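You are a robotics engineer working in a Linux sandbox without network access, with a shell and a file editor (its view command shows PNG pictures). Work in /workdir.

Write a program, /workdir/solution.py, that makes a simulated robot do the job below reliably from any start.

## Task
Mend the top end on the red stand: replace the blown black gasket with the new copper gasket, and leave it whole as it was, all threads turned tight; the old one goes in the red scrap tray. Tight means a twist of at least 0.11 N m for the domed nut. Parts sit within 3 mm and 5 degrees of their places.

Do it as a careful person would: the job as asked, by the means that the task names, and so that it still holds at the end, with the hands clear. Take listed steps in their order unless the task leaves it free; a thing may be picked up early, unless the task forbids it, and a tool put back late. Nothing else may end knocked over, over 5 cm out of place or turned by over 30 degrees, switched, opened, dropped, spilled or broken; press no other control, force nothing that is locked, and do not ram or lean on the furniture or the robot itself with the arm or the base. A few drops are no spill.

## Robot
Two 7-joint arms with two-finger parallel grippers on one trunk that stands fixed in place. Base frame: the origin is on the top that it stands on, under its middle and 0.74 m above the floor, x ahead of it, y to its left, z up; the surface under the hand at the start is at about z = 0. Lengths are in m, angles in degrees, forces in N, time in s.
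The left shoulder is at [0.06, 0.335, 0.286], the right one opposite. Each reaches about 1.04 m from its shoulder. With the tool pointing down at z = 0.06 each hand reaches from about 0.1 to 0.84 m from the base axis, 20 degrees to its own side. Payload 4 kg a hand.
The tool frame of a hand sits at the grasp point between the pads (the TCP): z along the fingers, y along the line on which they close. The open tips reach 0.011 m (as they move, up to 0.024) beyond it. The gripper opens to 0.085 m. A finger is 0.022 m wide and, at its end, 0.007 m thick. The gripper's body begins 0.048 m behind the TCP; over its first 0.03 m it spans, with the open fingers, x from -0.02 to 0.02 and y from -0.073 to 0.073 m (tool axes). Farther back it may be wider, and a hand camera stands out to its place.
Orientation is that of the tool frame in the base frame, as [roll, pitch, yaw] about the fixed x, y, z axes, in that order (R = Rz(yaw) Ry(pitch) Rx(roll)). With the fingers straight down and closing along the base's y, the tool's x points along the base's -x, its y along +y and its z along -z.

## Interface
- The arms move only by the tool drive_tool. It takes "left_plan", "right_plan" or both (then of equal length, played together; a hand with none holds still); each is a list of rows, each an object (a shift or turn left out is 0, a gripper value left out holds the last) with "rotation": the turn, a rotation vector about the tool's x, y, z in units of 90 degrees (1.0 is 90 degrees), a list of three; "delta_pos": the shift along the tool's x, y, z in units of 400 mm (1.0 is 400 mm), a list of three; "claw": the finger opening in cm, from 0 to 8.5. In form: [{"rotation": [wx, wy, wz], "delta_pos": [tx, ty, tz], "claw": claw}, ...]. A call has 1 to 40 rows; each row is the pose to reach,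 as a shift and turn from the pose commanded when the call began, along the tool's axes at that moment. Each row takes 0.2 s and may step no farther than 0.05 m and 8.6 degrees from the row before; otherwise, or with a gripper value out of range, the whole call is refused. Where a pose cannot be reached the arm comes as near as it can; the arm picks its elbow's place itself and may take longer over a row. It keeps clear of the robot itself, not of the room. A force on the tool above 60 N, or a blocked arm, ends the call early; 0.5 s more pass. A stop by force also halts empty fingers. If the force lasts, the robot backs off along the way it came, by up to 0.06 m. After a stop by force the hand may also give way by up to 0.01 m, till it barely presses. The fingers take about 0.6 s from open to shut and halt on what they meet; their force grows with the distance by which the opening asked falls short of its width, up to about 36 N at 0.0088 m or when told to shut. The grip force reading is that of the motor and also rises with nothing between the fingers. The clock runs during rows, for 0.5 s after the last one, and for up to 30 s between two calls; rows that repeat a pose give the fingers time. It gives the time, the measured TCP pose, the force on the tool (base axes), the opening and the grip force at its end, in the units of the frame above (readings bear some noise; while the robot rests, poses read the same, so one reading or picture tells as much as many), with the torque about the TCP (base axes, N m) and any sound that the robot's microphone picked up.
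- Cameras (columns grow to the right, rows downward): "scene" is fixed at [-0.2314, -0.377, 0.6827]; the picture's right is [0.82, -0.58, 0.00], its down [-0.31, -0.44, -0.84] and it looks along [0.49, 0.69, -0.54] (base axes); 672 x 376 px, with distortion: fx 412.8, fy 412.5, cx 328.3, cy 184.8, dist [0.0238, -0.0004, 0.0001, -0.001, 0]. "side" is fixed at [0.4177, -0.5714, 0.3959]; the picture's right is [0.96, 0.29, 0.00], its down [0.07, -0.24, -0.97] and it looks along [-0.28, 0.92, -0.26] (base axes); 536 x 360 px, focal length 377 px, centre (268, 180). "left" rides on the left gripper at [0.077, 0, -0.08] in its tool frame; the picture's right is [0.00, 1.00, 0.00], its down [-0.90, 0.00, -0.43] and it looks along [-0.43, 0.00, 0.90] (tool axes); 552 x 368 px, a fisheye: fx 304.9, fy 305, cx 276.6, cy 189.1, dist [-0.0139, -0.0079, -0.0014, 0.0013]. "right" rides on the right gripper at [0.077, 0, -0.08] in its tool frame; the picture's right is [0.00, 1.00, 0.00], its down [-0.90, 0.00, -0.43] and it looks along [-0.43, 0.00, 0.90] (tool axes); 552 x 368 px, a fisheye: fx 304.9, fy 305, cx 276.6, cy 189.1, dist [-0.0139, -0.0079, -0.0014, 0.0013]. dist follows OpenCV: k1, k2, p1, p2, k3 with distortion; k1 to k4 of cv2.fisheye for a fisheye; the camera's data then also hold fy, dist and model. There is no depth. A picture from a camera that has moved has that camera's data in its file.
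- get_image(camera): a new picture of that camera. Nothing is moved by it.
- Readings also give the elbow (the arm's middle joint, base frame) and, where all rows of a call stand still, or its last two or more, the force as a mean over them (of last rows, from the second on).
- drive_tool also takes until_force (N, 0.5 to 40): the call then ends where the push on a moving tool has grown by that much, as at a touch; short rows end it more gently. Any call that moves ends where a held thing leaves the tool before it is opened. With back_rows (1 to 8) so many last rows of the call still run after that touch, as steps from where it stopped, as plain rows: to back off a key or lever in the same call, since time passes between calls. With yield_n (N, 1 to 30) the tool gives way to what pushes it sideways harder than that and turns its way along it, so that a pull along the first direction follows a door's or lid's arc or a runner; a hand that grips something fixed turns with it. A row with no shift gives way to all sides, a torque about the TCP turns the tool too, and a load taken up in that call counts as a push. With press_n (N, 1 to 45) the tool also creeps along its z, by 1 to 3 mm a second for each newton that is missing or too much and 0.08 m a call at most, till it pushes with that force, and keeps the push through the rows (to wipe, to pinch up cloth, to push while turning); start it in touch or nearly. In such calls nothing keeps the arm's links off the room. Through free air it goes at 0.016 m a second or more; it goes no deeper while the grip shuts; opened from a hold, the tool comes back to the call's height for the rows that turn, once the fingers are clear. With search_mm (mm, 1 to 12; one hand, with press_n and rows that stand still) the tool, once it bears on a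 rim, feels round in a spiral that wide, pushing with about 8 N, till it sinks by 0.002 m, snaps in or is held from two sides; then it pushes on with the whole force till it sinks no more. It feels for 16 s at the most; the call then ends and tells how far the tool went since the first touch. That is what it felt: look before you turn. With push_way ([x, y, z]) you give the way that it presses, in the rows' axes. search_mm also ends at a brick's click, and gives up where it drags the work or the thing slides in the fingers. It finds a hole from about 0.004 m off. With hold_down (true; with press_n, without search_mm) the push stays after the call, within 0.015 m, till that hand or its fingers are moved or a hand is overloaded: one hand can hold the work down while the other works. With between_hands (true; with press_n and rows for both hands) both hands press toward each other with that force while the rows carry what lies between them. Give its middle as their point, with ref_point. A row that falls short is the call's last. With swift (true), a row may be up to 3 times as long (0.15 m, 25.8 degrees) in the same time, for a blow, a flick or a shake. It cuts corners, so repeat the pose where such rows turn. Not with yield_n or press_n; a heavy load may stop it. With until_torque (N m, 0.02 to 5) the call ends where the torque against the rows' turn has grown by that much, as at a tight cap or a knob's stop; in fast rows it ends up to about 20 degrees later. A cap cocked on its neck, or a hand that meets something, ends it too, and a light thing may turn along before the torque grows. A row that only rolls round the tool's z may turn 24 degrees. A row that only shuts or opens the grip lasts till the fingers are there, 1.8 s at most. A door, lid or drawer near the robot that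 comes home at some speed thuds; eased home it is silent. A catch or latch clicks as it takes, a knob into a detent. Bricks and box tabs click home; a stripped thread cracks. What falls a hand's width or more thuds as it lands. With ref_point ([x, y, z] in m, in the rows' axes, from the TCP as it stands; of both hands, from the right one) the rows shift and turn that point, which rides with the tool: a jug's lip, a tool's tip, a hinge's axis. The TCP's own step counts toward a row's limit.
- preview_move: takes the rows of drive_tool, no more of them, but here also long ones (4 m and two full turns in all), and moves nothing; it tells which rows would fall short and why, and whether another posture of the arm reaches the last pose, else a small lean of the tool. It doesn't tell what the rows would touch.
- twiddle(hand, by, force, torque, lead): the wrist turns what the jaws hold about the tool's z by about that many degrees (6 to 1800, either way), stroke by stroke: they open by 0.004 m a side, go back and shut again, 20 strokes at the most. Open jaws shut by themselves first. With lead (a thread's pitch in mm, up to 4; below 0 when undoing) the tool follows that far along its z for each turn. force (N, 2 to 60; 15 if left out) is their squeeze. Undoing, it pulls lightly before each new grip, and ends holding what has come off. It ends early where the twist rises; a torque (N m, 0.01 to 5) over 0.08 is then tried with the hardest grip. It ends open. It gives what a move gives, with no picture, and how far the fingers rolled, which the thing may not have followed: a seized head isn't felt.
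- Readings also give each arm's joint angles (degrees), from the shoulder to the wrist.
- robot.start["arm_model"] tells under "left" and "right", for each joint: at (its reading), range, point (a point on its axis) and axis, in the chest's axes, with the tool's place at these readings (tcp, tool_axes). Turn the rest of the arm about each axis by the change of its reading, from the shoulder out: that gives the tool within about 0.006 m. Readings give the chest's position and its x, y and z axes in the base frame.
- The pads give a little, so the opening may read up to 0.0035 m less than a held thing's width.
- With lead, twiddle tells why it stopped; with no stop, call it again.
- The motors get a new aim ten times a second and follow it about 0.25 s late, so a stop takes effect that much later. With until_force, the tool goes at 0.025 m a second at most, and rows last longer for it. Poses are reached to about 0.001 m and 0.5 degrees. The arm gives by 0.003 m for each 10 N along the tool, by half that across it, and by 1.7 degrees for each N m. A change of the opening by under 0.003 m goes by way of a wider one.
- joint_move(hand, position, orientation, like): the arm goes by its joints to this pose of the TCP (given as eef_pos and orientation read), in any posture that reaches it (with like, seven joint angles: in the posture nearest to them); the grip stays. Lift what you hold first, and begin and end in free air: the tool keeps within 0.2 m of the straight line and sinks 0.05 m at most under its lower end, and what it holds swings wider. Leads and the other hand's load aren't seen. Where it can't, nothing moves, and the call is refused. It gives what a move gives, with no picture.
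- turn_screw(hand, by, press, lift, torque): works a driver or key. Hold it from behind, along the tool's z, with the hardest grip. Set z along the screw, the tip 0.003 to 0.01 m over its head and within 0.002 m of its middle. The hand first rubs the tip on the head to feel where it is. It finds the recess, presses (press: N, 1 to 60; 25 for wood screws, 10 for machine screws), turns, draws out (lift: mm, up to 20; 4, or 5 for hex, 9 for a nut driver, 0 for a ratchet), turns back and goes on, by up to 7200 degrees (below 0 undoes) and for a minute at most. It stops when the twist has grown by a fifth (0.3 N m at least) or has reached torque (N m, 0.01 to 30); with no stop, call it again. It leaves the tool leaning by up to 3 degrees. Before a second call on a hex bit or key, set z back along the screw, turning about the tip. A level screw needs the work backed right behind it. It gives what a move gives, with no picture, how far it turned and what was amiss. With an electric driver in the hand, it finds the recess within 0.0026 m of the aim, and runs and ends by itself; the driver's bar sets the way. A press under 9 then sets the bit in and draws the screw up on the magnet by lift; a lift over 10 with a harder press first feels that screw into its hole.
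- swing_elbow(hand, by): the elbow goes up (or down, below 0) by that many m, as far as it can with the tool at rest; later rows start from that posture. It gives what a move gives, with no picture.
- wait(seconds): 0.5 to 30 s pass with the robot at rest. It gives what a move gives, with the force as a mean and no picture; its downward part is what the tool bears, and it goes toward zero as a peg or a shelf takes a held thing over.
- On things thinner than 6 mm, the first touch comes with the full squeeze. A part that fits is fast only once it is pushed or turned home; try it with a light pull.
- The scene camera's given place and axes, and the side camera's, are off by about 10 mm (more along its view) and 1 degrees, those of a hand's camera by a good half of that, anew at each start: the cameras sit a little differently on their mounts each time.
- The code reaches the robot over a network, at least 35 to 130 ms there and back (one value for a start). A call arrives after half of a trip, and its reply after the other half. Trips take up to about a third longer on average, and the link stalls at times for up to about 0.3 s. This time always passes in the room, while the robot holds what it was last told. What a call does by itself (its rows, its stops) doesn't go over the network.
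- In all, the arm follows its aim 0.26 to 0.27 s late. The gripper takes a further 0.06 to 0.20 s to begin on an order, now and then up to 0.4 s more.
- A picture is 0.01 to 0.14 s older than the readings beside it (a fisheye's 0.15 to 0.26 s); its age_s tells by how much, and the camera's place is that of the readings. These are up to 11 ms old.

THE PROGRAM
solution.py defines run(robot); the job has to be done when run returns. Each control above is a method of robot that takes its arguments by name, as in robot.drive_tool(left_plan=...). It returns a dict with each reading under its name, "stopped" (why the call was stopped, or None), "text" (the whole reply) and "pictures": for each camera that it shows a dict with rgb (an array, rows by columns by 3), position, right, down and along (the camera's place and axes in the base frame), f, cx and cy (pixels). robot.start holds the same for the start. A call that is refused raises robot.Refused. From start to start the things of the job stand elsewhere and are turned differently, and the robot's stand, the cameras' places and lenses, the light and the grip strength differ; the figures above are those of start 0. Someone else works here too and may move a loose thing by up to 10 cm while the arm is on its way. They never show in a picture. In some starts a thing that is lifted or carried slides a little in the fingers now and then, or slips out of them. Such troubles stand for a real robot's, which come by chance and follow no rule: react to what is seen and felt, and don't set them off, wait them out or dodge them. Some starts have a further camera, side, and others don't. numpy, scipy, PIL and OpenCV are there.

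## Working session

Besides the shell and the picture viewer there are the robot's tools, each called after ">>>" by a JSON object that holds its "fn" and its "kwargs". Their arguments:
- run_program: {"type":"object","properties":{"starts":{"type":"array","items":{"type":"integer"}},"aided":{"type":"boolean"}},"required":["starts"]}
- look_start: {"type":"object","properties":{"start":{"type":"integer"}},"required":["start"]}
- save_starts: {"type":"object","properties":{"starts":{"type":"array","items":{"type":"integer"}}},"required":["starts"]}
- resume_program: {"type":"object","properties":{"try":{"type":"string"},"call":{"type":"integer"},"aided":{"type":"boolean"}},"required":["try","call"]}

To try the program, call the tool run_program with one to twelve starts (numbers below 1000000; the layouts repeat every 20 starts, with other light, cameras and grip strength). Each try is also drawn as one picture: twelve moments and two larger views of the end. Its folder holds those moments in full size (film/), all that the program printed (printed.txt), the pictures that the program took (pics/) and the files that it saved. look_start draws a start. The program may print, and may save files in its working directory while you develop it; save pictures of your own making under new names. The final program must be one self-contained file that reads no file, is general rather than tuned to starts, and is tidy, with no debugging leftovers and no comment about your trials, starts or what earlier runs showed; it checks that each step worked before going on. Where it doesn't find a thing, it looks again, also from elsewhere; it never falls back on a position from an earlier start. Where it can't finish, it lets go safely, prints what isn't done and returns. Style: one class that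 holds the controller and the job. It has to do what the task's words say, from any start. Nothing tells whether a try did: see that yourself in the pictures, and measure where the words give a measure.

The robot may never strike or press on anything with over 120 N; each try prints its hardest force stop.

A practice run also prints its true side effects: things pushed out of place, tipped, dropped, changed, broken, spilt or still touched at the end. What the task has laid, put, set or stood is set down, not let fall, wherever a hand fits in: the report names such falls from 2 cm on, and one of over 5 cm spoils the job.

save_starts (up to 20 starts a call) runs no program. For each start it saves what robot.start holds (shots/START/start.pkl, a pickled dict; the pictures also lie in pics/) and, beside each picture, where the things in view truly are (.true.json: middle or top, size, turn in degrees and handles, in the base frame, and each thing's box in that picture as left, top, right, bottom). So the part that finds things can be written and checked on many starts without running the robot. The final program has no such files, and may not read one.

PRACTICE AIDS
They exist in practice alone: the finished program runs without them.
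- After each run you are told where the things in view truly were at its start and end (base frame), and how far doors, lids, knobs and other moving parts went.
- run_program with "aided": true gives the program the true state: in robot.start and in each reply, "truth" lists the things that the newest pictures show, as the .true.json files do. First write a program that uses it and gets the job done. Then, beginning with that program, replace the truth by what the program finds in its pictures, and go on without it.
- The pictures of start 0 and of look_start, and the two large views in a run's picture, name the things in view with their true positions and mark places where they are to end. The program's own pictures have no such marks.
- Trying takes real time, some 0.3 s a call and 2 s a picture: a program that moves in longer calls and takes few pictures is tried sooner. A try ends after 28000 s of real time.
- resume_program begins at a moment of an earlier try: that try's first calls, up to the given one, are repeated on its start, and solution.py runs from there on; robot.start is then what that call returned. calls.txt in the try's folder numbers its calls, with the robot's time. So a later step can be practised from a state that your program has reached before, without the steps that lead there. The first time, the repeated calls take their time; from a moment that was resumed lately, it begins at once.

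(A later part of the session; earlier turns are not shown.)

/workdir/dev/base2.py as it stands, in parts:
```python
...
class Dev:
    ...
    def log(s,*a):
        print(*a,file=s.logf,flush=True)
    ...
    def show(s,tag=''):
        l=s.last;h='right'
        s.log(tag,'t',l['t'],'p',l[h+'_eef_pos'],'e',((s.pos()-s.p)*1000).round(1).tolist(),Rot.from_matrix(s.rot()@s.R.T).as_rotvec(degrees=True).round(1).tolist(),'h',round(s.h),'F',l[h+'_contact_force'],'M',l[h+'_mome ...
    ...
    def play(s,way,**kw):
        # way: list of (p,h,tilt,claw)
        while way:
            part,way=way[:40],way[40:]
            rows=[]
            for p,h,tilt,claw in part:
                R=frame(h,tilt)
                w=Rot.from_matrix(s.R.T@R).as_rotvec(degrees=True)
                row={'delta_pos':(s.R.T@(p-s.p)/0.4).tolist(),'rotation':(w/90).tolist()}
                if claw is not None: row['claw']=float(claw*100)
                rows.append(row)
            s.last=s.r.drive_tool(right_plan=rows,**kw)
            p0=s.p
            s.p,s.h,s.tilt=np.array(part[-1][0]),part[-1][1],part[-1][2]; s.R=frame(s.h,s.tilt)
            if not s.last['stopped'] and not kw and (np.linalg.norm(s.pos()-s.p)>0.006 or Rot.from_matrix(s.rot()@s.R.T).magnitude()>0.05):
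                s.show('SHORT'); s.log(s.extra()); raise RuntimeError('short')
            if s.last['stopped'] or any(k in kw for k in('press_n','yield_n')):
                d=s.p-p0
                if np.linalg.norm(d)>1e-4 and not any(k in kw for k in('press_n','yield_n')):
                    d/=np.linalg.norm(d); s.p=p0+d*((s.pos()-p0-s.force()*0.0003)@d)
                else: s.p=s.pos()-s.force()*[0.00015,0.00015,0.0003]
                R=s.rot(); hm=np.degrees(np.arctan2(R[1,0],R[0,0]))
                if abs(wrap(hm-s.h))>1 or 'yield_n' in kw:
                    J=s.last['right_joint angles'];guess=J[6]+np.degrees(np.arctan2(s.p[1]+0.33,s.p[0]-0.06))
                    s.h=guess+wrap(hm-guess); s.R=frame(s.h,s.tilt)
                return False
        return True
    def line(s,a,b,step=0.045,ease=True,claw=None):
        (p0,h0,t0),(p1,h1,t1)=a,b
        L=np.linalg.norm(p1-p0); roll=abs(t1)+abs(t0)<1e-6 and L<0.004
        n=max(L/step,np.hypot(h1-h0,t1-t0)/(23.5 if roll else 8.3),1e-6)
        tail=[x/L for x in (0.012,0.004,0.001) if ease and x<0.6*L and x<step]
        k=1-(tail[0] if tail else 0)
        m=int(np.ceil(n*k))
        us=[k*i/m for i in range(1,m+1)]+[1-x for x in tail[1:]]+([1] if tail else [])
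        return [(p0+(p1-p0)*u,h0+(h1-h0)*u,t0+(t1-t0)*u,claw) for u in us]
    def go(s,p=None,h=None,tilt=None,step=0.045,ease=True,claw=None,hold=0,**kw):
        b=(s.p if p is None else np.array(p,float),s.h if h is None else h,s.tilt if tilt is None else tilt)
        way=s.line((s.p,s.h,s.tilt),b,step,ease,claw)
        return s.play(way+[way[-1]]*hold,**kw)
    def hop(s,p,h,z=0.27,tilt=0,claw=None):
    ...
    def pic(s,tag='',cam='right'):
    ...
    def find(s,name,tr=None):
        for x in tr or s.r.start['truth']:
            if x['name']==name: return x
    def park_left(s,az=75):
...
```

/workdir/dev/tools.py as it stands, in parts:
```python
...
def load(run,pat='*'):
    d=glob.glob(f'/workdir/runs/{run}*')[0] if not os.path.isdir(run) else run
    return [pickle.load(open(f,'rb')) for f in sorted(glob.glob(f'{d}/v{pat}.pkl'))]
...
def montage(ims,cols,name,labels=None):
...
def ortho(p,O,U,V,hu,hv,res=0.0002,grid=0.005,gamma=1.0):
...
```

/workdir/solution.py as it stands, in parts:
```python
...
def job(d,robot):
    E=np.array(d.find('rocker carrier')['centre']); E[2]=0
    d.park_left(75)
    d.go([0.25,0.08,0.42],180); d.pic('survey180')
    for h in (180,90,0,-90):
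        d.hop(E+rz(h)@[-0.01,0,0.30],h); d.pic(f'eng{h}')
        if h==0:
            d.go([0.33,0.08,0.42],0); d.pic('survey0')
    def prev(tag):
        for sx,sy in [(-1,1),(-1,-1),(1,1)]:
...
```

View /workdir/pics/a.png

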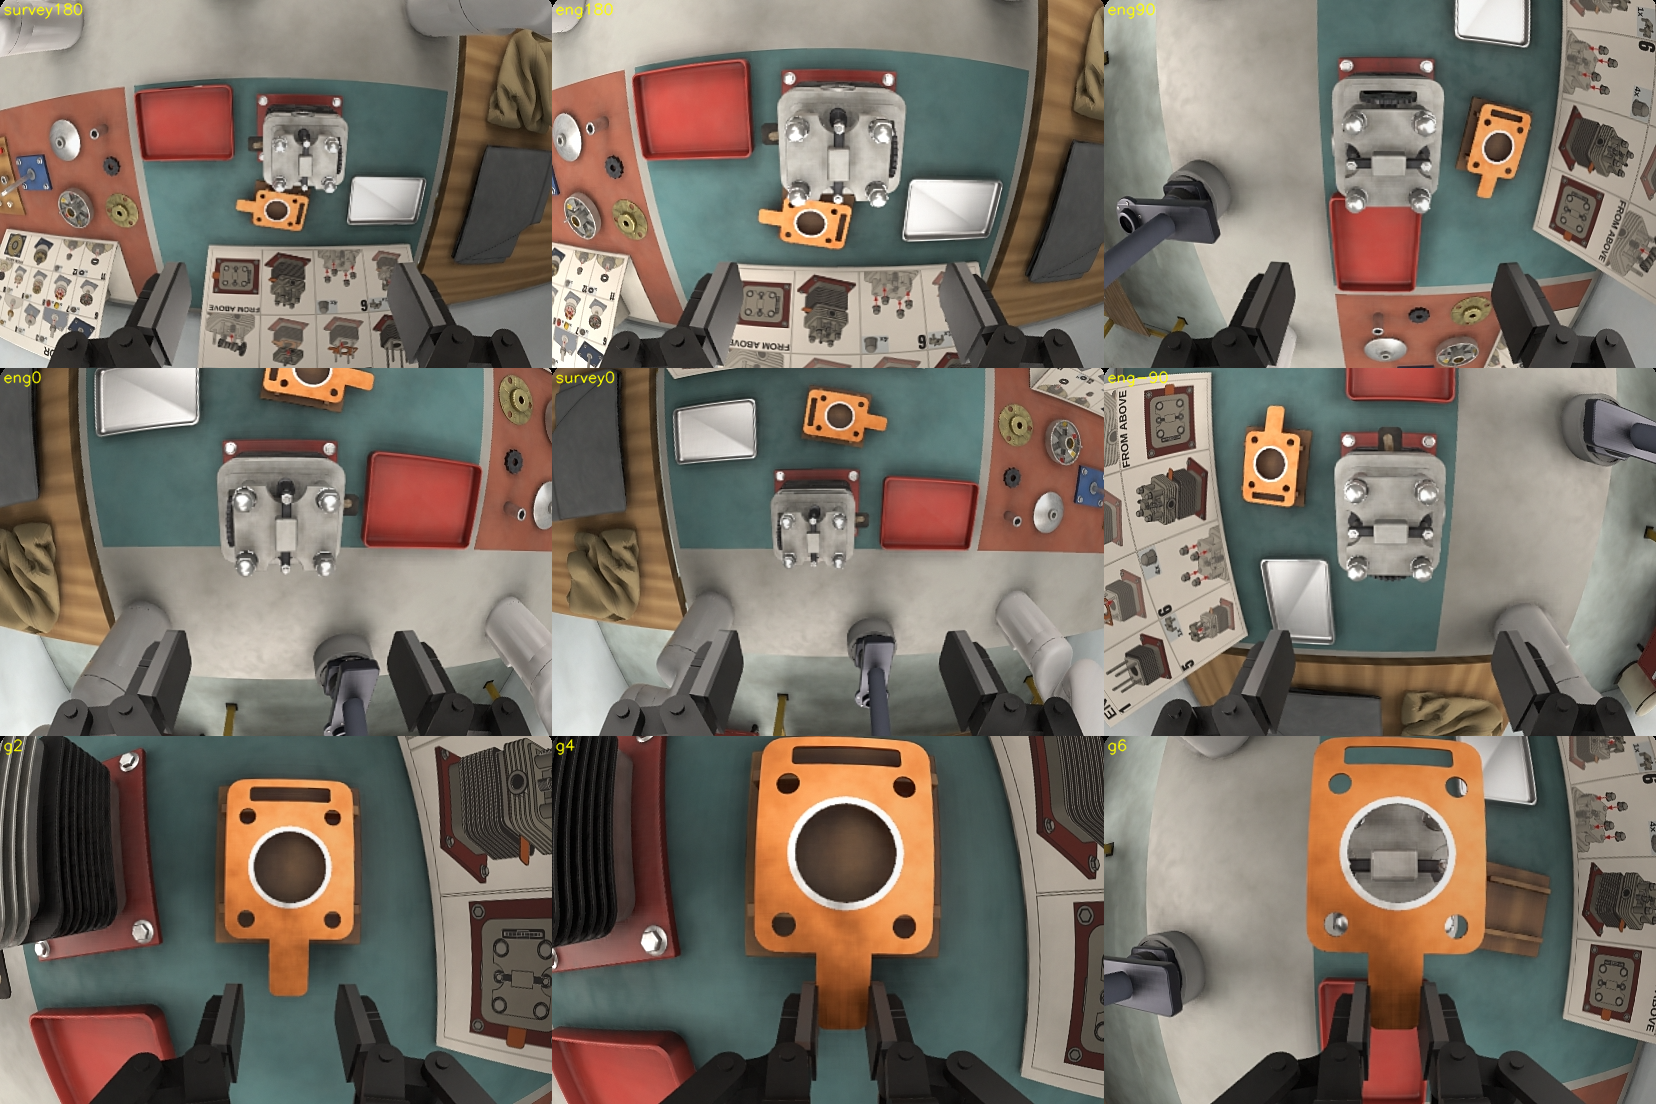

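```bash
cd /workdir/dev; python3 -c "
from tools import *
import json
ims=[]
for s in (9,7):
  P=load(f'008_start{s}')
  for p in (P[0],P[5]):
    L=[x for x in json.load(open(f'/workdir/shots/{s}/pics/000_scene.true.json')) if 'top end leaflet' in x['name']][0]
    c=np.array(L['centre']); a=np.radians(L['yaw']); U=np.array([np.cos(a),np.sin(a),0]); n=np.array([-np.sin(a),np.cos(a),0]); V=n*0.193+[0,0,0.265]; V/=np.linalg.norm(V)
    ims.append(ortho(p,c,U,V,0.22,0.17,res=0.0006,grid=0))
montage(ims,2,'a')
"
```

```text
Traceback (most recent call last):
  File "<string>", line 8, in <module>
    L=[x for x in json.load(open(f'/workdir/shots/{s}/pics/000_scene.true.json')) if 'top end leaflet' in x['name']][0]
                                                                                                          ~^^^^^^^^
TypeError: string indices must be integers, not 'str'
```

View /workdir/pics/a.png

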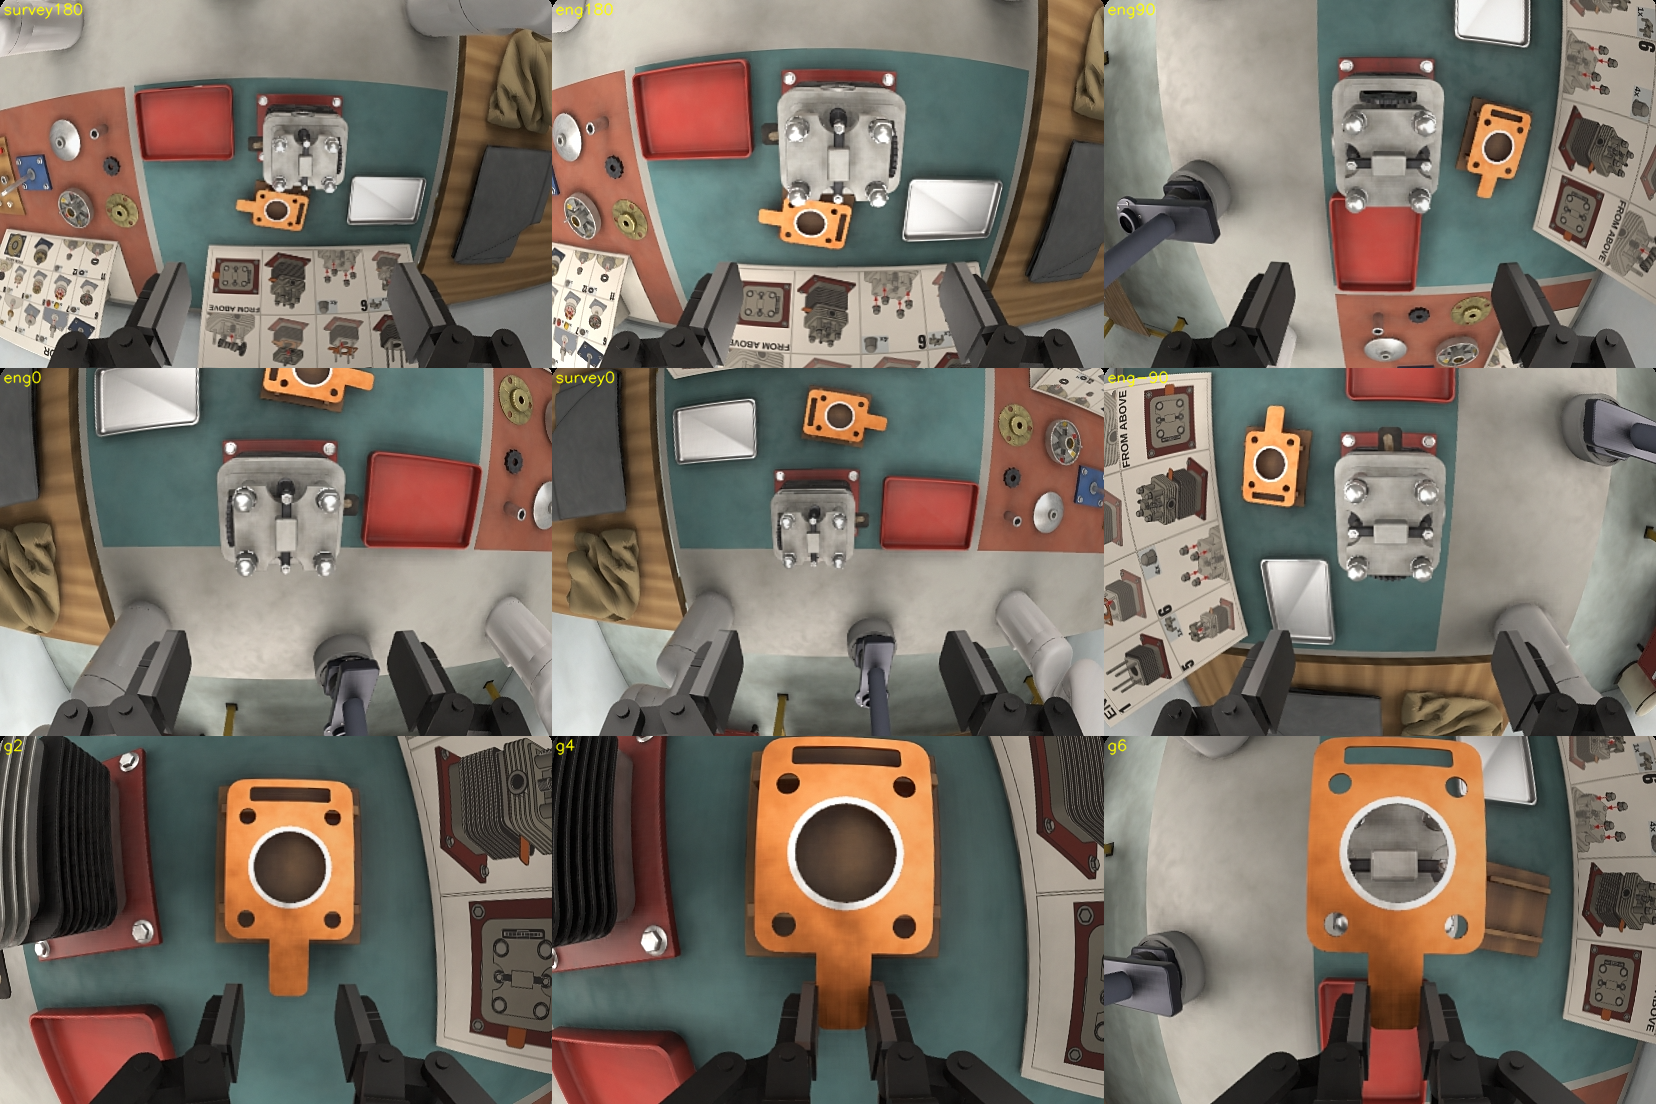

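```bash
cd /workdir/dev; python3 -c "
from tools import *
import json
ims=[]
for s in (9,7):
  P=load(f'008_start{s}')
  for p in (P[0],):
    L=[x for x in json.load(open(f'/workdir/shots/{s}/pics/000_scene.true.json'))['things'] if 'top end leaflet' in x['name']][0]
    c=np.array(L['centre']); a=np.radians(L['yaw']); U=np.array([np.cos(a),np.sin(a),0]); n=np.array([-np.sin(a),np.cos(a),0]); V=n*0.193+[0,0,0.265]; V/=np.linalg.norm(V)
    ims.append(ortho(p,c,U,V,0.22,0.17,res=0.0007,grid=0))
montage(ims,2,'b')
" && echo ok
```

```text
ok
```

View /workdir/pics/b.png

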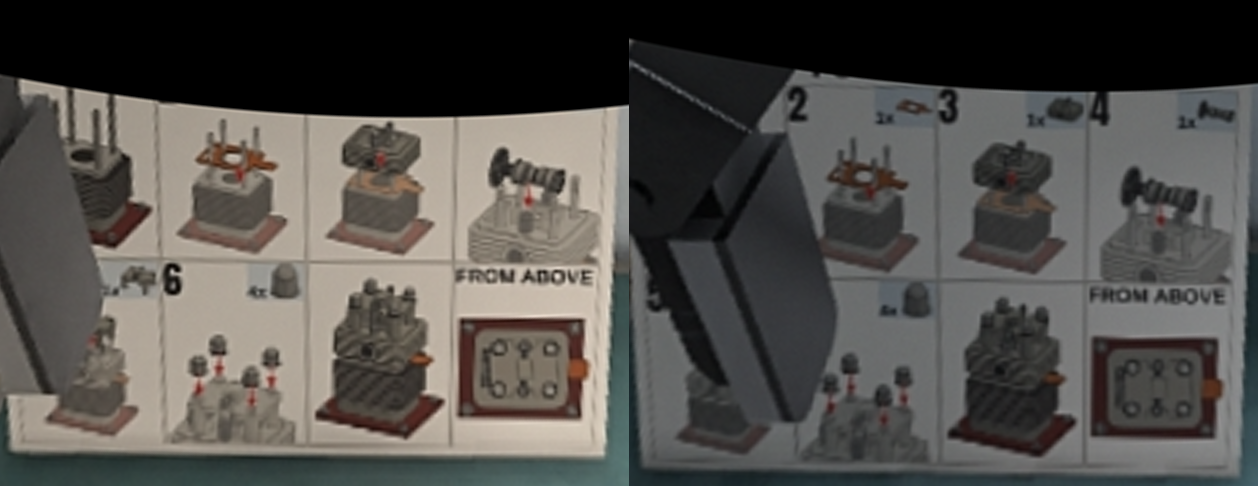

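```bash
cd /workdir/dev; python3 - <<'E'
s=open('base2.py').read()
a=s.index("    def line(");b=s.index("    def go(")
s=s[:a]+'''    def line(s,a,b,step=0.045,ease=True,claw=None):
        (p0,h0,t0),(p1,h1,t1)=a,b
        L=np.linalg.norm(p1-p0); roll=abs(t1)+abs(t0)<1e-6 and L<0.004
        n=int(np.ceil(max(L/step,np.hypot(h1-h0,t1-t0)/(23.5 if roll else 8.3),1e-6)))
        us=[i/n for i in range(1,n)]+[1-x/L for x in (0.012,0.004,0.001) if ease and x<0.6*L/n]+[1]
        return [(p0+(p1-p0)*u,h0+(h1-h0)*u,t0+(t1-t0)*u,claw) for u in us]
'''+s[b:]
open('base3.py','w').write(s)
E
cat > e8.py <<'E'
def job(d,robot):
    E=np.array(d.find('rocker carrier')['centre']); E[2]=0
    d.log(robot.start['arm_model'])
    d.park_left(75)
    d.hop(E+[0.03,-0.03,0.3],d.h); d.go(h=0,claw=0.024); d.show('at')
    def prev(N,hs,claw=2.4):
        rows=[{'delta_pos':(d.R.T@(N-d.p)/0.4).tolist(),'rotation':[0,0,-(h-d.h)/90],'claw':claw} for h in hs]
        r=robot.preview_move(right_plan=rows)
        return r
    for az in (75,120,165,30):
        if az!=75: d.park_left(az)
        for sx,sy in [(-1,1),(-1,-1),(1,1)]:
            N=E+[0.024*sx,0.029*sy,0.2]
            r=prev(N,list(range(-120,241,15)))
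            d.log(az,sx,sy,{k:v for k,v in r.items() if k!='text'},r['text'][:1500])
        if az==165: d.pic('left','scene'); d.park_left(75)
E
cat base3.py e8.py > ../solution.py
```

```text
(no output)
```

>>> {"fn": "run_program", "kwargs": {"starts": [8,0], "aided": true}}

```text
start 8: the program ran to its end; ended at 21 s after 20 calls; force stops 0; side effects: none; picture: runs/009_start8/film.png
truly, at the start (base frame, m): new copper gasket middle [0.315, 0.127, 0.021], turned -95.0 degrees; finned cylinder head middle [0.184, 0.259, 0.129], turned -90.0 degrees; camshaft middle [0.185, 0.265, 0.151], turned -90.0 degrees; rocker carrier middle [0.185, 0.255, 0.162], turned -90.0 degrees; domed nut middle [0.161, 0.284, 0.182], turned -90.0 degrees; domed nut middle [0.209, 0.284, 0.182], turned -90.0 degrees; domed nut middle [0.161, 0.226, 0.182], turned -90.0 degrees; domed nut middle [0.209, 0.226, 0.182], turned -90.0 degrees; blown black gasket middle [0.185, 0.245, 0.097], turned -90.0 degrees; scrap tray top [0.172, 0.065, 0.004], turned -90.0 degrees; top end leaflet middle [0.498, 0.257, 0.133], turned -89.0 degrees; steel parts pan middle [0.315, 0.43, 0.008], turned -90.0 degrees; ramp plate middle [0.35, -0.1, 0.007], turned -90.0 degrees; wooden gasket rest middle [0.317, 0.142, 0.01], turned -95.0 degrees
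truly, at the end (base frame, m): new copper gasket middle [0.315, 0.127, 0.021], turned -95.0 degrees; finned cylinder head middle [0.184, 0.259, 0.129], turned -90.0 degrees; camshaft middle [0.185, 0.265, 0.151], turned -90.0 degrees; rocker carrier middle [0.185, 0.255, 0.162], turned -90.0 degrees; domed nut middle [0.161, 0.284, 0.182], turned -90.0 degrees; domed nut middle [0.209, 0.284, 0.182], turned -90.0 degrees; domed nut middle [0.161, 0.226, 0.182], turned -90.0 degrees; domed nut middle [0.209, 0.226, 0.182], turned -90.0 degrees; blown black gasket middle [0.185, 0.245, 0.097], turned -90.0 degrees; scrap tray top [0.172, 0.065, 0.004], turned -90.0 degrees; wooden gasket rest middle [0.317, 0.142, 0.01], turned -95.0 degrees; red scrap tray middle [0.172, 0.065, 0.012], turned -90.0 degrees; top end leaflet middle [0.498, 0.257, 0.133], turned -89.0 degrees; steel parts pan middle [0.315, 0.43, 0.008], turned -90.0 degrees; long steel sleeve middle [0.175, -0.105, 0.02], turned -90.0 degrees; black starter ratchet middle [0.25, -0.1, 0.005], turned -90.0 degrees

start 0: the program ran to its end; ended at 20 s after 20 calls; force stops 0; side effects: none; picture: runs/009_start0/film.png
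truly, at the start (base frame, m): new copper gasket middle [0.328, 0.023, 0.021], turned -78.0 degrees; finned cylinder head middle [0.184, 0.208, 0.129], turned -90.0 degrees; camshaft middle [0.185, 0.215, 0.151], turned -90.0 degrees; rocker carrier middle [0.185, 0.205, 0.162], turned -90.0 degrees; domed nut middle [0.161, 0.234, 0.182], turned -90.0 degrees; domed nut middle [0.209, 0.234, 0.182], turned -90.0 degrees; domed nut middle [0.161, 0.176, 0.182], turned -90.0 degrees; domed nut middle [0.209, 0.176, 0.182], turned -90.0 degrees; blown black gasket middle [0.185, 0.195, 0.097], turned -90.0 degrees; scrap tray top [0.172, 0.015, 0.004], turned -90.0 degrees; top end leaflet middle [0.511, 0.147, 0.133], turned -94.0 degrees; wooden gasket rest middle [0.325, 0.038, 0.01], turned -78.0 degrees; red scrap tray middle [0.172, 0.015, 0.012], turned -90.0 degrees; ramp plate middle [0.35, -0.15, 0.007], turned -90.0 degrees; black starter ratchet middle [0.25, -0.15, 0.005], turned -90.0 degrees; long steel sleeve middle [0.175, -0.155, 0.02], turned -90.0 degrees
truly, at the end (base frame, m): new copper gasket middle [0.328, 0.023, 0.021], turned -78.0 degrees; finned cylinder head middle [0.184, 0.208, 0.129], turned -90.0 degrees; camshaft middle [0.185, 0.215, 0.151], turned -90.0 degrees; rocker carrier middle [0.185, 0.205, 0.162], turned -90.0 degrees; domed nut middle [0.161, 0.234, 0.182], turned -90.0 degrees; domed nut middle [0.209, 0.234, 0.182], turned -90.0 degrees; domed nut middle [0.161, 0.176, 0.182], turned -90.0 degrees; domed nut middle [0.209, 0.176, 0.182], turned -90.0 degrees; blown black gasket middle [0.185, 0.195, 0.097], turned -90.0 degrees; scrap tray top [0.172, 0.015, 0.004], turned -90.0 degrees; red scrap tray middle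 [0.172, 0.015, 0.012], turned -90.0 degrees; wooden gasket rest middle [0.325, 0.038, 0.01], turned -78.0 degrees; top end leaflet middle [0.511, 0.147, 0.133], turned -94.0 degrees; steel parts pan middle [0.315, 0.38, 0.008], turned -90.0 degrees; long steel sleeve middle [0.175, -0.155, 0.02], turned -90.0 degrees; black starter ratchet middle [0.25, -0.15, 0.005], turned -90.0 degrees
```

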